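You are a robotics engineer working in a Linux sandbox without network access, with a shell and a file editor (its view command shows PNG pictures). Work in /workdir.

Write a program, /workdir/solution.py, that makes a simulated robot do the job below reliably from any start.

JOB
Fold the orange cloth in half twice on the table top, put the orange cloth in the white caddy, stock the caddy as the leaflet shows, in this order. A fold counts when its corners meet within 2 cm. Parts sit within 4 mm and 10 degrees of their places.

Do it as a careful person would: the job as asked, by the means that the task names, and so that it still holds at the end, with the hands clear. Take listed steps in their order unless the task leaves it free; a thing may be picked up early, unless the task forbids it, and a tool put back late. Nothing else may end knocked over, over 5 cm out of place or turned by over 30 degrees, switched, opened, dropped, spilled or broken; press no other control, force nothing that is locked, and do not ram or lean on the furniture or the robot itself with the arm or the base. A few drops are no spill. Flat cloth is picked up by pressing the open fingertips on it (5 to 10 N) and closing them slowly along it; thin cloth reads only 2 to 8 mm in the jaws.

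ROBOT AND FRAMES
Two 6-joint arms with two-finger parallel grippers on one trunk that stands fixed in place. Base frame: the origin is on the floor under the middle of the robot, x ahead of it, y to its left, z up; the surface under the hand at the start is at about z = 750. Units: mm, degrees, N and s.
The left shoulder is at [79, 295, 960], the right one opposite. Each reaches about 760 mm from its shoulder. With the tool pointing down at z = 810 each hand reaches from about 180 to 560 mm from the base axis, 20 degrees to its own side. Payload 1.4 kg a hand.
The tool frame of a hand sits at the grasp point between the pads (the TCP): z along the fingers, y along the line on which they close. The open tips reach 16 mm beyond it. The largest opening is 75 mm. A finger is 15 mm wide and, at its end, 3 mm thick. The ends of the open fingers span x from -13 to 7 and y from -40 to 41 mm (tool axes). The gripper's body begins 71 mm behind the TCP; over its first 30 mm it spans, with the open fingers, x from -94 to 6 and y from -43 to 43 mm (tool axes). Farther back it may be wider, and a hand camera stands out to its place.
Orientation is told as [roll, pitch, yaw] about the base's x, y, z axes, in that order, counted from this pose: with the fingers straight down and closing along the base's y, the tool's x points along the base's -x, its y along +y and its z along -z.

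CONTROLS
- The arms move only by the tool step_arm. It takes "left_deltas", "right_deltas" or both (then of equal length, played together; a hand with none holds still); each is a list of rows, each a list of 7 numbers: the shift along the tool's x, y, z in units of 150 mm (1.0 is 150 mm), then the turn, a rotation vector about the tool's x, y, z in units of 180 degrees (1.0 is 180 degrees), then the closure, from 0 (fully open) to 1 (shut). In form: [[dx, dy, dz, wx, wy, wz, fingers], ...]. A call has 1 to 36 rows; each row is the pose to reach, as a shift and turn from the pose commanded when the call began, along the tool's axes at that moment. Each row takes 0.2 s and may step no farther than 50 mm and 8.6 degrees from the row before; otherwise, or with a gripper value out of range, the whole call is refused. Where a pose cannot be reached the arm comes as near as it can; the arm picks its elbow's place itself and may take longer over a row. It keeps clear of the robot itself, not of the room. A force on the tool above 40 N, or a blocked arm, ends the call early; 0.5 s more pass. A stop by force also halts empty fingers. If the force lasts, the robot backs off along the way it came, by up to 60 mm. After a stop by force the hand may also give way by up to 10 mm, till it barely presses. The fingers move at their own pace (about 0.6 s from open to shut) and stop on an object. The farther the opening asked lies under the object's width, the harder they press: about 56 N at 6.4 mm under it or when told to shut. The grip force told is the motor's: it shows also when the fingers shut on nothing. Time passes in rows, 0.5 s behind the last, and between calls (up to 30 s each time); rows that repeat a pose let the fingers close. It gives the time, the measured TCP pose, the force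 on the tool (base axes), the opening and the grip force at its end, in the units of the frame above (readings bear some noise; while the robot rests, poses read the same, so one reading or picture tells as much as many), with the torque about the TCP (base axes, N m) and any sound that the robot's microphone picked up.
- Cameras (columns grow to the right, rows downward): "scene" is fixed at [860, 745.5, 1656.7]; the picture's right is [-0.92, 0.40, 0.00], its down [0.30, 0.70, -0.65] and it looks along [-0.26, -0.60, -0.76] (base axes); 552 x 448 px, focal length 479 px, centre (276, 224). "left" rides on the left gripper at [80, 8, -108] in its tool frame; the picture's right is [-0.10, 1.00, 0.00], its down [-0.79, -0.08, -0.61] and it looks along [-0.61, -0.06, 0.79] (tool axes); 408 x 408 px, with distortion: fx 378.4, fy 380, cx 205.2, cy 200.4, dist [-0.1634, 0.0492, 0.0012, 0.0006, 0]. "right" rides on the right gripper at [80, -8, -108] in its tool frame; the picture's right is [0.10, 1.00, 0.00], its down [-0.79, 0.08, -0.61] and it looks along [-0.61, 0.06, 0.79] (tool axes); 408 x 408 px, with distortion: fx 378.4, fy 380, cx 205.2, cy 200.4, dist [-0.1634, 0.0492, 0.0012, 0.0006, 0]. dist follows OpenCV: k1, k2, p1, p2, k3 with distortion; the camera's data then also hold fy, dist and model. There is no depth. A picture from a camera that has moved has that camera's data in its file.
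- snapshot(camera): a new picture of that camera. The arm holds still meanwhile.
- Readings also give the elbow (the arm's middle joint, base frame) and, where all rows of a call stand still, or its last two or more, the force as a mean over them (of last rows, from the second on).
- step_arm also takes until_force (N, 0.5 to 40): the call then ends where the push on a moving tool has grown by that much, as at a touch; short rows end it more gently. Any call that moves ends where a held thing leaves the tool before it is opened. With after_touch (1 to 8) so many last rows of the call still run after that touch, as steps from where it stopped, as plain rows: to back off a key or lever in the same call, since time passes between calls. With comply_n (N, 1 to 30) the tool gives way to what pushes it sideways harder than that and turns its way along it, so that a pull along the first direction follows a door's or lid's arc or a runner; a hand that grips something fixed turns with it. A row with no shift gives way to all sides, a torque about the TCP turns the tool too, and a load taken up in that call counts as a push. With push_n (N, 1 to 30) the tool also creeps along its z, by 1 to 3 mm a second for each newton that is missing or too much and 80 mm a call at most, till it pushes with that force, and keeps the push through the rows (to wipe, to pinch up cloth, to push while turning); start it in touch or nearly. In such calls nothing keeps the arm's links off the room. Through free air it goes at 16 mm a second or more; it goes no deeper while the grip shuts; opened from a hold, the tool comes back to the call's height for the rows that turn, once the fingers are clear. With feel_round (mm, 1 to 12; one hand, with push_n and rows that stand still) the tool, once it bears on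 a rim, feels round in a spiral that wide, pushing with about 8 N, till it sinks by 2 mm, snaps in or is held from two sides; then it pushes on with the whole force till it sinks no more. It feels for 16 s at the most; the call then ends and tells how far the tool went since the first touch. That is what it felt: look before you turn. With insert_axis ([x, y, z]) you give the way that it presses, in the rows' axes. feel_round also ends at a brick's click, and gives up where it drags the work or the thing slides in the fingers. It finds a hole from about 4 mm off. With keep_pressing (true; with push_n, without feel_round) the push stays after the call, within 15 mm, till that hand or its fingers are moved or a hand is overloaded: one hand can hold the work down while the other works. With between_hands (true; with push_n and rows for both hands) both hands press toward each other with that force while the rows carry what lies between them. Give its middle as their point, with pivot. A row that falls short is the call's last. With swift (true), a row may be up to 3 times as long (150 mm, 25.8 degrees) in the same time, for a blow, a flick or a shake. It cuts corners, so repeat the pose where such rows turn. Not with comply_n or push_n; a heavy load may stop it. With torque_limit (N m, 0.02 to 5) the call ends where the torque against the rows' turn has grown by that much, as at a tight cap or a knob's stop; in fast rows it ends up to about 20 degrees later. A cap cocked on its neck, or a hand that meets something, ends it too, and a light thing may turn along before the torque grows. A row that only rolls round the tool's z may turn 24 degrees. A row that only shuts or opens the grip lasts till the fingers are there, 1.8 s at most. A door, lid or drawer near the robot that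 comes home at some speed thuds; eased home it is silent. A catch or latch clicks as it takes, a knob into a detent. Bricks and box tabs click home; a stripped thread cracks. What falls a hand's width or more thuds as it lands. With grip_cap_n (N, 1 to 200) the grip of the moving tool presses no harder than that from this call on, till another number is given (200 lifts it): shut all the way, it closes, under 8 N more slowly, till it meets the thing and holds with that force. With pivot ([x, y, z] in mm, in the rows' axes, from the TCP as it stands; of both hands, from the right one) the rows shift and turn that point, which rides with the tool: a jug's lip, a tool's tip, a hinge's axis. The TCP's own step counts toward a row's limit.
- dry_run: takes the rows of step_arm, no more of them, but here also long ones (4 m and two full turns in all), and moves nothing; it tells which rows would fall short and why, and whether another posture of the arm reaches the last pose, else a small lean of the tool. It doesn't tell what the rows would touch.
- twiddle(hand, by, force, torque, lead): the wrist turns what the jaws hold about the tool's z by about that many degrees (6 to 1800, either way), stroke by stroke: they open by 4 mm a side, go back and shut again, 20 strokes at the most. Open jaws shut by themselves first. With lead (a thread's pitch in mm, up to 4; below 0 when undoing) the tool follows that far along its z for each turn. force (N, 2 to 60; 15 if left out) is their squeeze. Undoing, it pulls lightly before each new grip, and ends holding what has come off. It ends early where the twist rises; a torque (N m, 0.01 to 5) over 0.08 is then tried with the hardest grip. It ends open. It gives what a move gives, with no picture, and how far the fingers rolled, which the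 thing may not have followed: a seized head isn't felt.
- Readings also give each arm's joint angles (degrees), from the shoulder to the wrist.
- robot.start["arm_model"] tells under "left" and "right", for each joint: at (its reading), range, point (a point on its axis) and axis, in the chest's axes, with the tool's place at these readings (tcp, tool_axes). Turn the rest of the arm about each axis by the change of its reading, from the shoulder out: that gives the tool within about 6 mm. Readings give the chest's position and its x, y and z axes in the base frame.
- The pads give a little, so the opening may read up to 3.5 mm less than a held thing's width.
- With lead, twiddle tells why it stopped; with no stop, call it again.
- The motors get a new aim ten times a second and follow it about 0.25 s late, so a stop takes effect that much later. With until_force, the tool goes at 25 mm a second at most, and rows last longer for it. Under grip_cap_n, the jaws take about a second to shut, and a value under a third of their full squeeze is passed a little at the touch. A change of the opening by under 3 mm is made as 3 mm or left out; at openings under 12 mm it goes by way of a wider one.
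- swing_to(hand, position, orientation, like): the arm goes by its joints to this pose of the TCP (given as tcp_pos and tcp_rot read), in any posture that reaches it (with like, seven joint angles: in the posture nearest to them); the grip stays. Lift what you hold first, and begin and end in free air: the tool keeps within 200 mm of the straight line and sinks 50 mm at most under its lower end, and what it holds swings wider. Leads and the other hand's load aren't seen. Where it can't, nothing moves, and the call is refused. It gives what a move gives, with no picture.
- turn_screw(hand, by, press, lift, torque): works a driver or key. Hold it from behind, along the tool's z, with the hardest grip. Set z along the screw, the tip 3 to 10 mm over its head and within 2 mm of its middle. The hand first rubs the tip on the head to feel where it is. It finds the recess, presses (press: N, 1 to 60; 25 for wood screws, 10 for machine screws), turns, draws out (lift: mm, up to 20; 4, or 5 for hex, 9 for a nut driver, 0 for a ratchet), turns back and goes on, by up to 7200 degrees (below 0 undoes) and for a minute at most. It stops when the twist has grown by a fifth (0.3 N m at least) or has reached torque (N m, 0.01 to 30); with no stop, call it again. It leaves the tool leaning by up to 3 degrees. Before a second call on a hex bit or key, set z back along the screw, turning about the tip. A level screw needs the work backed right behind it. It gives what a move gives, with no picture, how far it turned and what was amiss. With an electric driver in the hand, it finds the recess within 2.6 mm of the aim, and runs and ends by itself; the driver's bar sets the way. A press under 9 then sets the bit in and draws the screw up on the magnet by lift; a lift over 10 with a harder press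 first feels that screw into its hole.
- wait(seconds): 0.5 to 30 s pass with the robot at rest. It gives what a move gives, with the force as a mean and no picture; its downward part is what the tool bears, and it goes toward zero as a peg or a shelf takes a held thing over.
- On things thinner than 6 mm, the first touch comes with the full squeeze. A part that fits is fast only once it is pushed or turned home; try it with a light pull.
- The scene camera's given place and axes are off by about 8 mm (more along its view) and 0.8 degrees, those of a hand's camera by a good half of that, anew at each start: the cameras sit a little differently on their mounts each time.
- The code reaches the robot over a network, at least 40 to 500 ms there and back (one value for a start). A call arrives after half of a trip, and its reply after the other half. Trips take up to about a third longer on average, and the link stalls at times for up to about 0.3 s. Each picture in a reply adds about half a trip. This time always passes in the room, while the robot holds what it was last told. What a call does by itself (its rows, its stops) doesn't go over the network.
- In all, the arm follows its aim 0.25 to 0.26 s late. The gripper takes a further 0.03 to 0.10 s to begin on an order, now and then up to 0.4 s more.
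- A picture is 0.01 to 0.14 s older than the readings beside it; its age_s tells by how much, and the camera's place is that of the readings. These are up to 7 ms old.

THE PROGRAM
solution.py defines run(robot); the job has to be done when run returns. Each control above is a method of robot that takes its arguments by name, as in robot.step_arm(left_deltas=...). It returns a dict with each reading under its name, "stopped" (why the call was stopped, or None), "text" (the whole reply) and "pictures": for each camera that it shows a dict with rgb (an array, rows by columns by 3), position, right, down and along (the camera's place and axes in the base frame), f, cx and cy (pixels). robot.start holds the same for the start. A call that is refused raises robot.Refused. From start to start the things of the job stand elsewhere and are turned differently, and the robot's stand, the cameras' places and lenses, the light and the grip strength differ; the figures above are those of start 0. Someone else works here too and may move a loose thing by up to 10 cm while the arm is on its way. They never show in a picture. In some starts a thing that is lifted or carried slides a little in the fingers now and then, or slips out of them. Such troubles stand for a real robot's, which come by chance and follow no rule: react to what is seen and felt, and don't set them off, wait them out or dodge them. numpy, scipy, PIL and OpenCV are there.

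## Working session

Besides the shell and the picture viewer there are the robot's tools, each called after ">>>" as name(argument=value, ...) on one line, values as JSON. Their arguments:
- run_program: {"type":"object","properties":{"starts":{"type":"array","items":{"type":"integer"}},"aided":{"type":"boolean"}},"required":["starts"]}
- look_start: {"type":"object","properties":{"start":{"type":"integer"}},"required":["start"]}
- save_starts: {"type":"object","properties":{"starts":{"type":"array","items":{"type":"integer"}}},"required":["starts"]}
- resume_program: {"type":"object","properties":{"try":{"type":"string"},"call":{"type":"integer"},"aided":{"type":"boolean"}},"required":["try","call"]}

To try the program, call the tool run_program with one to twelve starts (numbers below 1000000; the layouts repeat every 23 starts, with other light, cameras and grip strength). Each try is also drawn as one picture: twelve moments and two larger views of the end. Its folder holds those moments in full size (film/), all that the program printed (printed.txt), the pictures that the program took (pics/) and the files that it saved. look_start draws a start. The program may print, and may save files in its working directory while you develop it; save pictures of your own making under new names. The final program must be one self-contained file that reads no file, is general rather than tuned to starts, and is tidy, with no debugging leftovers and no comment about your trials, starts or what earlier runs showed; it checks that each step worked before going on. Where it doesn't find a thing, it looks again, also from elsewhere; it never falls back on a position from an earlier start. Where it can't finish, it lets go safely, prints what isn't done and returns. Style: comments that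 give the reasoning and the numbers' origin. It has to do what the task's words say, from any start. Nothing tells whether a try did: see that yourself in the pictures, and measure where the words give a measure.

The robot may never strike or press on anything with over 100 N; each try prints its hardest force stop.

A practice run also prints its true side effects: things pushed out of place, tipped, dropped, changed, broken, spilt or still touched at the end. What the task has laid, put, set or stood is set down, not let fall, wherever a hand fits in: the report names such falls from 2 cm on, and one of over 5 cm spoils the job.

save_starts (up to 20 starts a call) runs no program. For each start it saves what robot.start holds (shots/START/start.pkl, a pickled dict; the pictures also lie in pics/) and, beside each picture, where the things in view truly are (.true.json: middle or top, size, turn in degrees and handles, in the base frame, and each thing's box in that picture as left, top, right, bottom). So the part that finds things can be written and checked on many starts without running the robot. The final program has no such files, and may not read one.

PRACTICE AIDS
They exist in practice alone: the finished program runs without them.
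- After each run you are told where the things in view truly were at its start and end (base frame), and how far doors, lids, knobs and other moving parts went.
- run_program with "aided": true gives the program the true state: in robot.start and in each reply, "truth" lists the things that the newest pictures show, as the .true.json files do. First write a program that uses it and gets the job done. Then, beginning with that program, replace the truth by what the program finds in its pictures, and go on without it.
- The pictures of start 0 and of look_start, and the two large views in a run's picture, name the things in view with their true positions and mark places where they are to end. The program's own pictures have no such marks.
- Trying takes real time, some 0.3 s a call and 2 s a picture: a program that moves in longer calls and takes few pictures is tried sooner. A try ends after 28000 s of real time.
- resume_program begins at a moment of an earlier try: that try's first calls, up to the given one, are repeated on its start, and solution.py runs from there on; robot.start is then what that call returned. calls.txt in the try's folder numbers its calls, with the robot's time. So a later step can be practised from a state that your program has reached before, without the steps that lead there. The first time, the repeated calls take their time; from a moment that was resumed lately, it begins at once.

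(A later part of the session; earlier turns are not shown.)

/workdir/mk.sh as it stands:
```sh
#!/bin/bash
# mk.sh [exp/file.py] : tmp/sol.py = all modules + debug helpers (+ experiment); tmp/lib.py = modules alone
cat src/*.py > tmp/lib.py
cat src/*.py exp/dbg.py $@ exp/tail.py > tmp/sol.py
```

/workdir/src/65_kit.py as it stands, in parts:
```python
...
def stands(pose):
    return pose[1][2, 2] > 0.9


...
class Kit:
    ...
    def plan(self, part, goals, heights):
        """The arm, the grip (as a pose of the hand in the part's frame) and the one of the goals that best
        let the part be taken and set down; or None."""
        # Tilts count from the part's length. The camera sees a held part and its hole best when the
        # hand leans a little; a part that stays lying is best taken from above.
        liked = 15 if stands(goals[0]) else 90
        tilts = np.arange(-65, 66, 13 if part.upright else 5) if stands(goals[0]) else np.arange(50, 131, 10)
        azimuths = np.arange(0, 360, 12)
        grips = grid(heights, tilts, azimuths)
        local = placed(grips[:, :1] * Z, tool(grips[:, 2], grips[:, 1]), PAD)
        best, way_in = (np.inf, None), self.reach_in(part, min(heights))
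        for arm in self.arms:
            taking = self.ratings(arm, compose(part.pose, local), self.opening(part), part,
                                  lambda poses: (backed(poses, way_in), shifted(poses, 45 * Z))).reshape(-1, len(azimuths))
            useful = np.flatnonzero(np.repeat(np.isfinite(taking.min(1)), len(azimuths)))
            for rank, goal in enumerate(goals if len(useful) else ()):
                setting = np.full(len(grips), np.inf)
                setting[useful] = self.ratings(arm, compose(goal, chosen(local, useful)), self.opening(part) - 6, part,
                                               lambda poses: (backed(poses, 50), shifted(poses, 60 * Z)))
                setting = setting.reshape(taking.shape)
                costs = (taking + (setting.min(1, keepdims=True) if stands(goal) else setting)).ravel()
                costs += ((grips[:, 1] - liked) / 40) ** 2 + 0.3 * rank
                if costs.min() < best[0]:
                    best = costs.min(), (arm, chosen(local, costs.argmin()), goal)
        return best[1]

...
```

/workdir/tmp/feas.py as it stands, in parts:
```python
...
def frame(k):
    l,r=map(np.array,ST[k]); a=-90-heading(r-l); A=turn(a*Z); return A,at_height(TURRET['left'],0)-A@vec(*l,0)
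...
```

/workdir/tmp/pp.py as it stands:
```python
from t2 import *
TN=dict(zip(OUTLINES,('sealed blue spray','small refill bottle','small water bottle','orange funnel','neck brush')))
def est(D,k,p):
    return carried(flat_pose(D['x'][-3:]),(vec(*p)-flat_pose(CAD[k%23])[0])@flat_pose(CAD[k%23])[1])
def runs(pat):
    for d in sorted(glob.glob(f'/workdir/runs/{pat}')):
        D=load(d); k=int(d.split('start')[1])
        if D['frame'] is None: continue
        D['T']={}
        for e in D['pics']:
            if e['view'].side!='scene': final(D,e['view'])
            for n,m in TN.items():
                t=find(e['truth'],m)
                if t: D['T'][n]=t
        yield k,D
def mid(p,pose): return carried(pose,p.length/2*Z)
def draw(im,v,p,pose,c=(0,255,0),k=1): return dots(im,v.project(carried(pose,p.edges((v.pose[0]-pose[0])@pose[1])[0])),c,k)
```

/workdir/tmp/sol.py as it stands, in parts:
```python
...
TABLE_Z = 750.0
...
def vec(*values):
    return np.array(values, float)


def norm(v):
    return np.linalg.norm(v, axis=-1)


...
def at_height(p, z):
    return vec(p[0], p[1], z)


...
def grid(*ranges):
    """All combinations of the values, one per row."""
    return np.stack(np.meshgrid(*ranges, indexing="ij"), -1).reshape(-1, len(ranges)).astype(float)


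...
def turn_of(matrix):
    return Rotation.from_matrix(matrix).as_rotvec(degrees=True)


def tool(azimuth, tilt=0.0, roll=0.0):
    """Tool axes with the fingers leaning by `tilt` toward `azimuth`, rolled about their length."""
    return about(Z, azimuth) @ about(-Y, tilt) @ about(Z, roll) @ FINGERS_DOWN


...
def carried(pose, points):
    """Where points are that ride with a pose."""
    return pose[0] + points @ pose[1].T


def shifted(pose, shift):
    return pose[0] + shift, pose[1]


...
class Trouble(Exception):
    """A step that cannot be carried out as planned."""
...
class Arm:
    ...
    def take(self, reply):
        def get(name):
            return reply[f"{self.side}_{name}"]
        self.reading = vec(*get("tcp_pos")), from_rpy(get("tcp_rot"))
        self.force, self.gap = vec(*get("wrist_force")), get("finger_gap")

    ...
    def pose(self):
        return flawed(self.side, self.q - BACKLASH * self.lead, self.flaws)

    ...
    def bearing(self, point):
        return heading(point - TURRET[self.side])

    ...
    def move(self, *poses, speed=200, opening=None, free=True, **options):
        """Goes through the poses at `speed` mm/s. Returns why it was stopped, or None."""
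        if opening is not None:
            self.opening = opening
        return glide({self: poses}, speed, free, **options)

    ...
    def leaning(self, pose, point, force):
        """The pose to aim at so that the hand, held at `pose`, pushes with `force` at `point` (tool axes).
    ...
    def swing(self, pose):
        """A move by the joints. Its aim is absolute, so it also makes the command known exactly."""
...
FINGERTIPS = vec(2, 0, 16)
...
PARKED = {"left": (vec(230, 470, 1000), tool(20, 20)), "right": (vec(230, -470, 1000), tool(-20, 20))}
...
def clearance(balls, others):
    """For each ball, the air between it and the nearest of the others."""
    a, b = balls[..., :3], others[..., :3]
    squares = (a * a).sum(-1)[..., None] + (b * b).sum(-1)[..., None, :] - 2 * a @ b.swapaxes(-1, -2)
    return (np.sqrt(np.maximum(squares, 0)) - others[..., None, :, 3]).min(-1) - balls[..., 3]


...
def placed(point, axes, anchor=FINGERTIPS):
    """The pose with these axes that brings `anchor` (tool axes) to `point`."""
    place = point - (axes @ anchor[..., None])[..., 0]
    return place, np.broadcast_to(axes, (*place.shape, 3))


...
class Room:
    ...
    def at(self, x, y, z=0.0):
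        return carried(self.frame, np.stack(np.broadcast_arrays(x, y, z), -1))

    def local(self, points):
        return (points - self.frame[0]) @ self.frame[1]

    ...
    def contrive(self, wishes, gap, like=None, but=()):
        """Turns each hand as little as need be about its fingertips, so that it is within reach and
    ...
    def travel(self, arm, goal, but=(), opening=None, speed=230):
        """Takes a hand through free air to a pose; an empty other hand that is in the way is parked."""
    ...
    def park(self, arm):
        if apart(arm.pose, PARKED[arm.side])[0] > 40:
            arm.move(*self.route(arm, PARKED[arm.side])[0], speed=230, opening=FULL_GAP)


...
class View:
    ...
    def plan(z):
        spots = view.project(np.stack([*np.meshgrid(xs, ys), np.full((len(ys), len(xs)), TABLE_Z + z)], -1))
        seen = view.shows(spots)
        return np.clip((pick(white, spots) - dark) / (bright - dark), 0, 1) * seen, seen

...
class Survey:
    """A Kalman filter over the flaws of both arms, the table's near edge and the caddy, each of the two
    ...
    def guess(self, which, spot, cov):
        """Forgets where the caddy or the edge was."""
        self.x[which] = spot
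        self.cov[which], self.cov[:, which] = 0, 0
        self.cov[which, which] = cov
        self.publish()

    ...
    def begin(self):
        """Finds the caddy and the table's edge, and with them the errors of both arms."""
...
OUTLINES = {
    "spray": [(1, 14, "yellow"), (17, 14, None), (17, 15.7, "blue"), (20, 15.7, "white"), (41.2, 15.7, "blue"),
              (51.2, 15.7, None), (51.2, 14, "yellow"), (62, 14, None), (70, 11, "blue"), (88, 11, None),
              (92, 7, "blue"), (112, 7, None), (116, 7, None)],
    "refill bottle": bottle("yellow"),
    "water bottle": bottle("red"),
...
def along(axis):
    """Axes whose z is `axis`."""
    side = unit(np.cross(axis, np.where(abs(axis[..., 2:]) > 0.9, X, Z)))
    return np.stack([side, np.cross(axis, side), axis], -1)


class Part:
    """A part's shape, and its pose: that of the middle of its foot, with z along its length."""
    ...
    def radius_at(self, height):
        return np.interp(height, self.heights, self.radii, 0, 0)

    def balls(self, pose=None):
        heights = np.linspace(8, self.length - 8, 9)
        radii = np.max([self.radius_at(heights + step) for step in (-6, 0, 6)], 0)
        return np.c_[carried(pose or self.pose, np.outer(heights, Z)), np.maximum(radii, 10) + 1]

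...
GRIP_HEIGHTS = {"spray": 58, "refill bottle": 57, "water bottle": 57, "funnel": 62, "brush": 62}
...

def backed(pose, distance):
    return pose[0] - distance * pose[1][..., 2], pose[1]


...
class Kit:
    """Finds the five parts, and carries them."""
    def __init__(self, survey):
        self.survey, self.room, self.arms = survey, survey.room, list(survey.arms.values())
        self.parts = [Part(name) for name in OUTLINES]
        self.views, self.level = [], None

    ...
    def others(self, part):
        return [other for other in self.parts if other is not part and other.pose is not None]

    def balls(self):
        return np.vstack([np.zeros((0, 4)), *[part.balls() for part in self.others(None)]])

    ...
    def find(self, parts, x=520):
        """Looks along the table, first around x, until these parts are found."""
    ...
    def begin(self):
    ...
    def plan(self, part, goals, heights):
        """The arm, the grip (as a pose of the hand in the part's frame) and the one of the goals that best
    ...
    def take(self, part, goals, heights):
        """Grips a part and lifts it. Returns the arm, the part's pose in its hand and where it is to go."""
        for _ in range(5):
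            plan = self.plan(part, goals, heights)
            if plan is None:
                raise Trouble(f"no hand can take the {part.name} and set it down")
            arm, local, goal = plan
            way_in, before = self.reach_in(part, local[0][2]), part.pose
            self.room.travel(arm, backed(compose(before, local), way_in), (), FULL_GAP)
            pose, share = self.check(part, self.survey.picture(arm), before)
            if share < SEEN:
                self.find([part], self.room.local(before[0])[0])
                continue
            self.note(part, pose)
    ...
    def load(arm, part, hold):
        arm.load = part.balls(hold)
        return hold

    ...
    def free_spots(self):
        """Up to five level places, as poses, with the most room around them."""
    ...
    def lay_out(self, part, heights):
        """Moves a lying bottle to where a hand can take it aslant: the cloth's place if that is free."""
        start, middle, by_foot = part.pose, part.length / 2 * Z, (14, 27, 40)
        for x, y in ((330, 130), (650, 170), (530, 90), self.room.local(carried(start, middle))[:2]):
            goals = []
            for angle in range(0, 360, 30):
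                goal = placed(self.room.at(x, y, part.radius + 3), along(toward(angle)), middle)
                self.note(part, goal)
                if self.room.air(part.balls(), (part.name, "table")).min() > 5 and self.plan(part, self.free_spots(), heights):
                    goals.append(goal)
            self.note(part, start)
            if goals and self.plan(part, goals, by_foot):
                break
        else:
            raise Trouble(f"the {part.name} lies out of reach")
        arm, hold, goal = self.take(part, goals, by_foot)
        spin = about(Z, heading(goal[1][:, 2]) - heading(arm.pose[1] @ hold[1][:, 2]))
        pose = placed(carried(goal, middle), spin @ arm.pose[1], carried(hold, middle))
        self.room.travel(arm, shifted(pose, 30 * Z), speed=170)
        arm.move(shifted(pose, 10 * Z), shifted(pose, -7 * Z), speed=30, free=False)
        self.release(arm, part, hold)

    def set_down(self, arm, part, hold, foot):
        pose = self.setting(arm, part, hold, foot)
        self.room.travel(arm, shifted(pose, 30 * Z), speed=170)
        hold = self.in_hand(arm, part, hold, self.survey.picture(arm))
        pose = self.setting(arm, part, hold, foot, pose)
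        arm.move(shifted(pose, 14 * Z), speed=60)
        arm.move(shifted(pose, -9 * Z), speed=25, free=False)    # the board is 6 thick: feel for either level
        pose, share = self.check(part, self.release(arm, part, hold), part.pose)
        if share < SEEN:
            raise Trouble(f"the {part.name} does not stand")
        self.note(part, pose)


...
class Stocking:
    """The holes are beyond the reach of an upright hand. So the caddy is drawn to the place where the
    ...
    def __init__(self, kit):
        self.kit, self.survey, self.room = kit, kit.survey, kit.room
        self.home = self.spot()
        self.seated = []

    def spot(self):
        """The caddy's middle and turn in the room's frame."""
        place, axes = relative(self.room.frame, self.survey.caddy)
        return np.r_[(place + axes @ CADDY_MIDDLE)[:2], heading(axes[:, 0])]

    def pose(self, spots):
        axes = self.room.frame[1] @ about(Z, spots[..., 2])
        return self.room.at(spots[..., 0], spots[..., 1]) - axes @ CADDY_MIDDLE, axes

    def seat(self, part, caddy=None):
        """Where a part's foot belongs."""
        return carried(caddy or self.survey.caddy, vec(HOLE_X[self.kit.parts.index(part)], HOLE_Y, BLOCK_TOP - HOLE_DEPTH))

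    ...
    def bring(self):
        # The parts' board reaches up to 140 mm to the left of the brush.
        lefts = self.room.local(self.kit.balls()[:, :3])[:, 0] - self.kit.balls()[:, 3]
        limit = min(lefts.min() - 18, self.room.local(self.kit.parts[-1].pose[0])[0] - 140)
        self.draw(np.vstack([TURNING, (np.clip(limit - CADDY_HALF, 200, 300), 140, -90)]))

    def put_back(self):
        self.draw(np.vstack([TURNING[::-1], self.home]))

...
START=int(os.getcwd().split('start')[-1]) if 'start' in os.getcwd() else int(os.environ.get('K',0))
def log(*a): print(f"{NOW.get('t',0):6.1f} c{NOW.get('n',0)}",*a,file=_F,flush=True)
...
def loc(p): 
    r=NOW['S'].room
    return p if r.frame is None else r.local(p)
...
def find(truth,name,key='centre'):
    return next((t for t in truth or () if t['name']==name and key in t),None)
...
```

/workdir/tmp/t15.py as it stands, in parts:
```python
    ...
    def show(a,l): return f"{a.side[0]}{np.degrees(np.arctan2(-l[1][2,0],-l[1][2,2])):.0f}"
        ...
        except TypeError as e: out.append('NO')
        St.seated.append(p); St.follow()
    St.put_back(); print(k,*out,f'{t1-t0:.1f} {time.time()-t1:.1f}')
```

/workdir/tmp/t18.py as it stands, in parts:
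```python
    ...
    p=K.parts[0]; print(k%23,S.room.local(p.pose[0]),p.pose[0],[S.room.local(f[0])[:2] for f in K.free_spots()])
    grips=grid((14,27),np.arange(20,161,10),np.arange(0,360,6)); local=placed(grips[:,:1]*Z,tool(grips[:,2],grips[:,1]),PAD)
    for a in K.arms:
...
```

View /workdir/tmp/a.png

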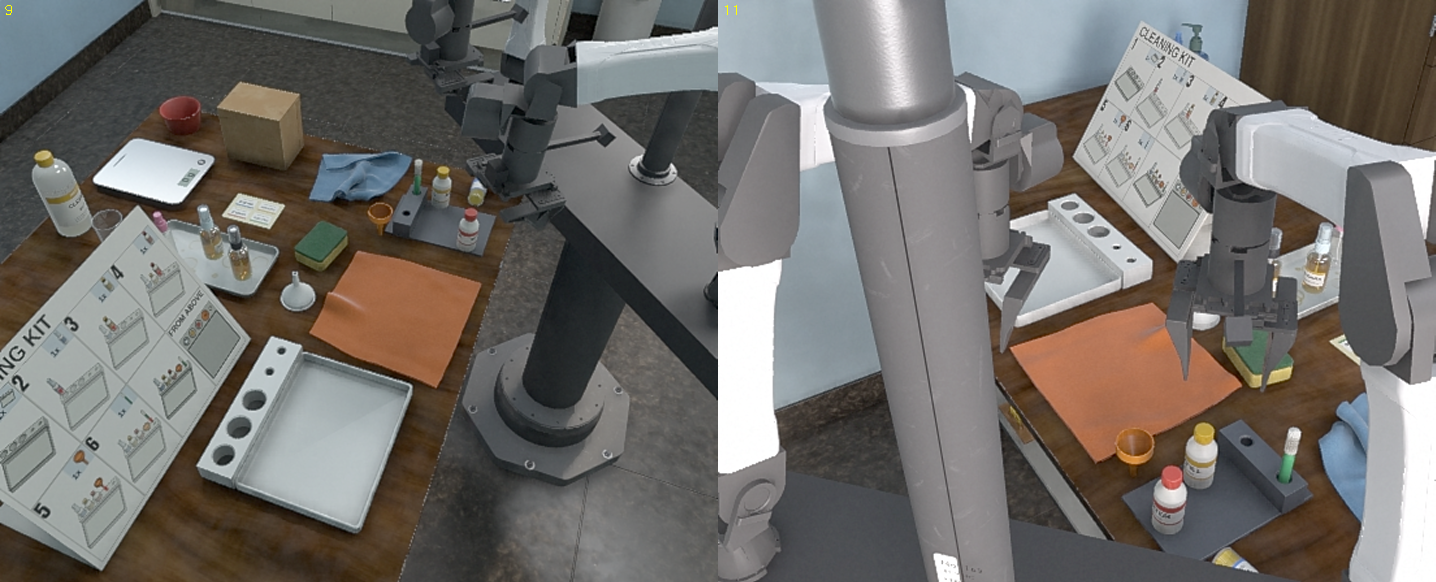

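```bash
cd /workdir && python - <<'EOF'
p='src/65_kit.py'; s=open(p).read()
s=s.replace('''        liked = 15 if stands(goals[0]) else 90
        tilts = np.arange(-65, 66, 13 if part.upright else 5) if stands(goals[0]) else np.arange(50, 131, 10)
        azimuths = np.arange(0, 360, 12)
''','''        if stands(goals[0]):
            tilts = np.arange(-65, 66, 13 if part.upright else 5)
            awkward = ((tilts - 15) / 40) ** 2
        else:
            tilts = np.r_[-130:-49:10, 50:131:10]
            awkward = ((abs(tilts) - 90) / 40) ** 2
        azimuths = np.arange(0, 360, 12)
''').replace("costs += ((grips[:, 1] - liked) / 40) ** 2 + 0.3 * rank","costs += np.interp(grips[:, 1], tilts, awkward) + 0.3 * rank")
open(p,'w').write(s)
EOF
./mk.sh; cd tmp; sed -i 's/np.arange(20,161,10)/np.r_[-160:-19:10,20:161:10]/' t18.py; python t18.py | cut -c1-200; python t15.py | grep spr
```

```text
7 [591.  102.   14.4] [298.9 -54.5 764.4] [array([680., 140.]), array([640., 150.]), array([620.,  40.]), array([660.,  40.])]
left ok table 490 joints 357 rated 17 [np.float64(-80.0), np.float64(-70.0), np.float64(80.0), np.float64(90.0), np.float64(100.0), np.float64(110.0)]
    beam 168    table 357    caddy 357    behind 357    holder 345    turrets 357    spray 357    refill bottle 224    water bottle 193    funnel 357    brush 357
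right ok table 490 joints 252 rated 8 [np.float64(-80.0), np.float64(-70.0)]
    beam 120    table 252    caddy 252    behind 252    holder 206    turrets 252    spray 252    refill bottle 141    water bottle 142    funnel 252    brush 219
[ 14. -80. 276.] [ 47.3  32.1 115.3  26.1  94.5  15.1] -14.295922305199479
[ 14. -80. 282.] [ 50.   33.7 113.1  28.9 100.4  17.2] -18.163999449906427
[ 27. -80. 282.] [ 50.7  31.7 116.5  27.6 100.4  17.9] -20.53636434755087
[('spr', array([591., 102.])), ('ref', array([522.4, 132.2])), ('wat', array([524.8,  66. ])), ('fun', array([460.1, 208.6])), ('bru', array([565.6, 207.5]))] [933.5 108.3 210. ] -135.27093732883267
9 [609.   88.6  12.7] [ 245.2 -164.7  762.7] [array([670., 200.]), array([550.,  90.]), array([530., 120.]), array([680., 150.]), array([640., 150.])]
left ok table 399 joints 165 rated 6 [np.float64(-110.0), np.float64(-100.0)]
    beam 58    table 165    caddy 165    behind 165    holder 165    turrets 165    spray 165    refill bottle 131    water bottle 83    funnel 165    brush 165
right ok table 376 joints 175 rated 8 [np.float64(-110.0), np.float64(-100.0)]
    beam 70    table 175    caddy 175    behind 175    holder 169    turrets 175    spray 175    refill bottle 90    water bottle 155    funnel 175    brush 169
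[  14. -100.  252.] [ 30.1  29.8 125.8  38.1  75.9 -23.7] -12.618490538096662
[  27. -110.  282.] [ 46.3  31.9 125.6  39.7 102.1   0.3] 9.306326528066137
[  14. -100.  312.] [ 62.2  36.5 126.8  37.1 127.6  23.4] -29.024354075752512
[('spr', array([609. ,  88.6])), ('ref', array([581.2, 156.7])), ('wat', array([480.8,  74.5])), ('fun', array([463.8, 240.7])), ('bru', array([563.4, 202.9]))] [836.1  57.2 210. ] -135.98342474592587
11 [599.1  83.   13.8] [ 222.  -152.2  763.8] [array([660., 180.]), array([550., 120.]), array([630., 150.])]
left ok table 388 joints 133 rated 0 []
    beam 19    table 133    caddy 133    behind 133    holder 133    turrets 133    spray 133    refill bottle 133    water bottle 45    funnel 110    brush 133
right ok table 378 joints 170 rated 0 []
    beam 59    table 170    caddy 170    behind 170    holder 167    turrets 170    spray 170    refill bottle 146    water bottle 66    funnel 170    brush 163
[  14. -110.  282.] [ 51.3  32.7 124.4  37.8 103.2  -0.1] -25.952101762995795
[  14. -110.  288.] [ 54.1  33.5 124.4  37.9 108.    4.7] -22.503541836237353
[  14. -110.  276.] [ 48.5  32.4 124.1  38.2  98.4  -4.9] -28.433544335965802
[('spr', array([599.1,  83. ])), ('ref', array([489.8, 134.5])), ('wat', array([522.7,  64.2])), ('fun', array([443.9,  70.7])), ('bru', array([561.9, 204.7]))] [818.1  70.5 210. ] -134.3750726407871
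398 8 6 7 8 6 swivel l90 165 up spr l65 [620.  40.] draw 293 l40 [109. -95.] l26 l13 l13 l26 l26 draw 5 l40 [109. -95.] 0.8 5.0
446 8 3 4 7 3 swivel r-110 76 up spr r55 [640. 150.] draw 297 l45 [ 85. -95.] r13 r13 r-0 r26 r13 draw 4 l45 [ 85. -95.] 0.8 4.7
470 5 5 4 4 4 up spr r-45 [490. 150.] up ref l55 [650. 130.] draw 280 l40 [ 59. -95.] r13 r-0 r-0 r13 r13 draw 1 l40 [ 59. -95.] 1.0 1.3
494 2 5 5 1 3 NO spr [599.  83.  14.] 11 draw 277 l45 [ 35. -95.] NO r-0 r-0 l13 r13 draw -5 l45 [ 35. -95.] 0.7 4.4
```

```bash
cd /workdir && python - <<'EOF'
p='src/65_kit.py'; s=open(p).read()
s=s.replace('''def backed(pose''','''class Cramped(Trouble):
    """No hand has the room to take a part."""


def backed(pose''')
s=s.replace('raise Trouble(f"no hand can take the {part.name} and set it down")','raise Cramped(f"no hand can take the {part.name} and set it down")')
s=s.replace('raise Trouble(f"the {part.name} lies out of reach")','raise Cramped(f"no hand can take the lying {part.name}")')
s=s.replace('''    def set_down(self''','''    def make_room(self, part):
        """Sets the nearest standing bottle farther away from a part."""
        def distance(pose):
            return norm((pose[0] - part.pose[0])[:2])

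        for other in sorted(self.others(part), key=lambda other: distance(other.pose)):
            if other.upright and not other.slim and other not in self.seated:
                goals = [goal for goal in self.free_spots() if distance(goal) > distance(other.pose) + 20]
                goals.sort(key=distance, reverse=True)
                if goals and self.plan(other, goals, (GRIP_HEIGHTS[other.name],)):
                    self.level = np.vstack([self.level, at_height(other.pose[0], TABLE_Z + 3)])
                    arm, hold, goal = self.take(other, goals, (GRIP_HEIGHTS[other.name],))
                    return self.set_down(arm, other, hold, goal[0])
        raise Trouble(f"no room can be made around the {part.name}")

    def set_down(self''')
s=s.replace("self.views, self.level = [], None","self.views, self.level, self.seated = [], None, []")
open(p,'w').write(s)
p='src/80_stock.py'; s=open(p).read()
s=s.replace("        self.seated = []\n","").replace("self.seated","self.kit.seated").replace("        self.kit.seated.append(part)","        kit.seated.append(part)")
open(p,'w').write(s)
EOF
sed -i 's/St.seated/K.seated/' tmp/t15.py
cat > exp/s1.py <<'EOF'
TN=dict(zip(OUTLINES,('sealed blue spray','small refill bottle','small water bottle','orange funnel','neck brush')))
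def P(part): return None if part.pose is None else (loc(part.pose[0]),part.pose[1][:,2].round(2))
def hook(cls,name,show):
    f=getattr(cls,name)
    def g(s,*a,**k):
        t=time.process_time(); r=f(s,*a,**k); log('##',name,*show(s,r,*a),f'{time.process_time()-t:.1f}s'); return r
    setattr(cls,name,g)
def tl(l): return round(np.degrees(np.arctan2(-l[1][2,0],-l[1][2,2])))
hook(Kit,'check',lambda s,r,p,v,pose,*a:(p.name,round(r[1],2),loc(r[0][0]),r[0][0]-pose[0]))
hook(Kit,'plan',lambda s,r,p,*a:(p.name,r and (r[0].side,tl(r[1]),r[1][0].round(),loc(r[2][0]))))
hook(Kit,'in_hand',lambda s,r,a,p,h,v:(p.name,r[0]-h[0],turn_of(r[1]@h[1].T),'same' if r is h else ''))
hook(Stocking,'sighted_seat',lambda s,r,p,v:(p.name,None if r is None else r-s.seat(p)))
hook(Stocking,'sits',lambda s,r,p,v:(p.name,r))
hook(Stocking,'wall_grip',lambda s,r,*a:(r[0].side,r[1][0],tl(r[1])))
hook(Stocking,'locate',lambda s,r,*a:(s.spot(),))
def shove(S):
    room=S.room; a=S.arms['left']; room.park(S.arms['right'])
    for y in (70,80,90):
        R=room.contrive({a:(room.at(260,y,2),tool(a.bearing(room.at(260,y)),15))},0)[a][1]
        room.travel(a,placed(room.at(260,y,40),R),opening=0); p=placed(room.at(260,y,2),R)
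        a.move(p,a.leaning(p,FINGERTIPS,-5*Z),speed=50,free=False)
        a.move(a.leaning(placed(room.at(260,8,2),R),FINGERTIPS,-5*Z),speed=80,free=False); a.move(shifted(a.pose,60*Z))
def attempt(K,part,f):
    for k in range(3):
        try: return f(part)
        except Cramped as e: log('CRAMPED',e); K.make_room(part)
def run(robot):
    S=Survey(robot); S.begin(); K=Kit(S); St=Stocking(K); K.begin(); log('## parts',*[P(p) for p in K.parts]); print('found',round(NOW['t']),end=' ')
    for p in sorted(K.parts,key=lambda p:loc(p.pose[0])[0]):
        if not p.upright and not p.slim: attempt(K,p,K.stand_up); print('up',round(NOW['t']),end=' ')
    shove(S); St.bring(); print('drawn',round(NOW['t']),end=' ')
    for p in K.parts: attempt(K,p,St.stock); print(p.name[:3],round(NOW['t']),end=' ')
    St.put_back(); print('back',round(NOW['t']),St.spot()-St.home)
    for a in K.arms: S.room.park(a)
EOF
./mk.sh exp/s1.py && cp tmp/sol.py solution.py && cd tmp && python t15.py | head -3
```

```text
230 3 3 4 5 4 draw 291 l45 [ 35. -95.] r13 r-0 r-0 r13 r13 draw -1 l45 [ 35. -95.] 0.7 0.9
254 4 3 4 3 3 draw 289 l45 [ 85. -95.] r13 r-0 r-0 r13 r13 draw 5 l45 [ 85. -95.] 1.1 0.9
302 4 4 4 6 3 draw 291 l45 [110. -95.] r13 r-0 r-0 r13 r13 draw -2 l45 [110. -95.] 0.7 0.8
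```

```bash
cd /workdir && cat exp/fakes.py 2>/dev/null; cat > exp/fakes.py <<'EOF'
import json,glob
def _truth():
    T=[]
    for f in glob.glob(f'/workdir/shots/{START}/pics/*.true.json'): T+=json.load(open(f))['things']
    return T
def _begin(s):
    for side,arm in s.arms.items(): arm.swing(PARKED[side])
    c=find(_truth(),'white caddy','top') or find(json.load(open('/workdir/shots/20/pics/000_scene.true.json'))['things'],'white caddy','top')
    s.guess(s.CADDY,np.r_[c['top'][:2],c['yaw']],np.eye(3)); s.room.frame=s.caddy
    s.guess(s.EDGE,np.r_[carried(s.caddy,-170*Y)[:2],c['yaw']],np.eye(3)); return []
Survey.begin=_begin
_TN=dict(zip(OUTLINES,('sealed blue spray','small refill bottle','small water bottle','orange funnel','neck brush')))
def _rec(s,part,views):
    t=find(_truth(),_TN[part.name])
    if t is None: return s.room.at(*{'spray':(560,110),'refill bottle':(500,60),'water bottle':(500,130),'funnel':(500,210),'brush':(563,205)}[part.name],6),np.eye(3)
    c=vec(*t['centre'])
    if t['tilt']<30: return at_height(c,756),np.eye(3)
    d=s.room.frame[1][:,0]*np.sign(s.room.local(c)[0]-500); return at_height(c,750+part.radius)-d*part.length/2,along(d)
Kit.recognise=_rec
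Kit.level_spots=lambda s:s.room.at(*grid((520,550,640,670),(60,100,140,180),(3,)).T)
Part.fit=lambda s,v,pose,*a:((pose[0]-(5*Z if len(a)>2 and a[0][0]==3 else 0),pose[1]),.6)
sight_caddy=lambda *a:None
_g=grip
def grip(o,**k):
    r=_g(o,**k)
    for a,rows in o.items():
        if rows[-1]==0:
            P=[p for p in NOW['K'].parts if p.pose is not None and clearance(np.r_[a.pose[0],0][None],p.balls())[0]<0]
            if P: a.gap=2*P[0].radius_at((a.pose[0]-P[0].pose[0])@P[0].pose[1][:,2]-4)-1.5
    return r
_ki=Kit.__init__
def _kinit(s,*a): NOW['K']=s; _ki(s,*a)
Kit.__init__=_kinit
EOF
python fake.py 0 4 11 13 6 16 2>&1 | tail -20; tail -5 tmp/fk/log.txt
```

```text
found 13 drawn 62 spr 96 ref 130 wat 165 fun 198 bru 235 back 255 [ 0.3  0.4 -0. ]
0 time 258 cpu 2.8
found 13 up 41 drawn 92 spr 122 ref 154 wat 191 fun 222 bru 254 back 280 [-1.4 -2.8 -0.2]
4 time 284 cpu 2.4
found 14 up 87 drawn 137 spr 167 ref 196 wat 230 fun 264 bru 296 back 323 [-0.8  0.4  0. ]
11 time 326 cpu 12.6
found 14 up 42 drawn 90 spr 119 ref 148 wat 179 fun 210 bru 240 back 264 [-0. -0. -0.]
13 time 266 cpu 2.6
found 13 up 41 drawn 88 spr 116 ref 141 wat 169 fun 197 bru 227 back 250 [ 0.8  1.6 -0. ]
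6 time 252 cpu 2.4
found 15 up 45 drawn 92 spr 122 ref 152 wat 185 fun 215 bru 245 back 270 [ 1.2 -0.4 -0.4]
16 time 273 cpu 2.3
 269.3 c1058   go l 6 [146.6 136.8 106.6] e [-1.7 -1.9  2. ] [ 0.1 -0.1 -0.8] F [-0.3 -0.2  1. ] gap 75.0  
 269.6 c1059 PIC 175 left locate
 269.6 c1059 ## locate [  1.2 198.1  -0.4] 0.1s
 269.6 c1059 route (17, np.float64(0.0)) 0.00s
 273.5 c1060   go l 16 [  65.3 -411.3  233.6] e [-2.6 -2.3 -0.7] [-0.3  0.2 -0.3] F [-0.3 -0.2  1. ] gap 75.0  
```

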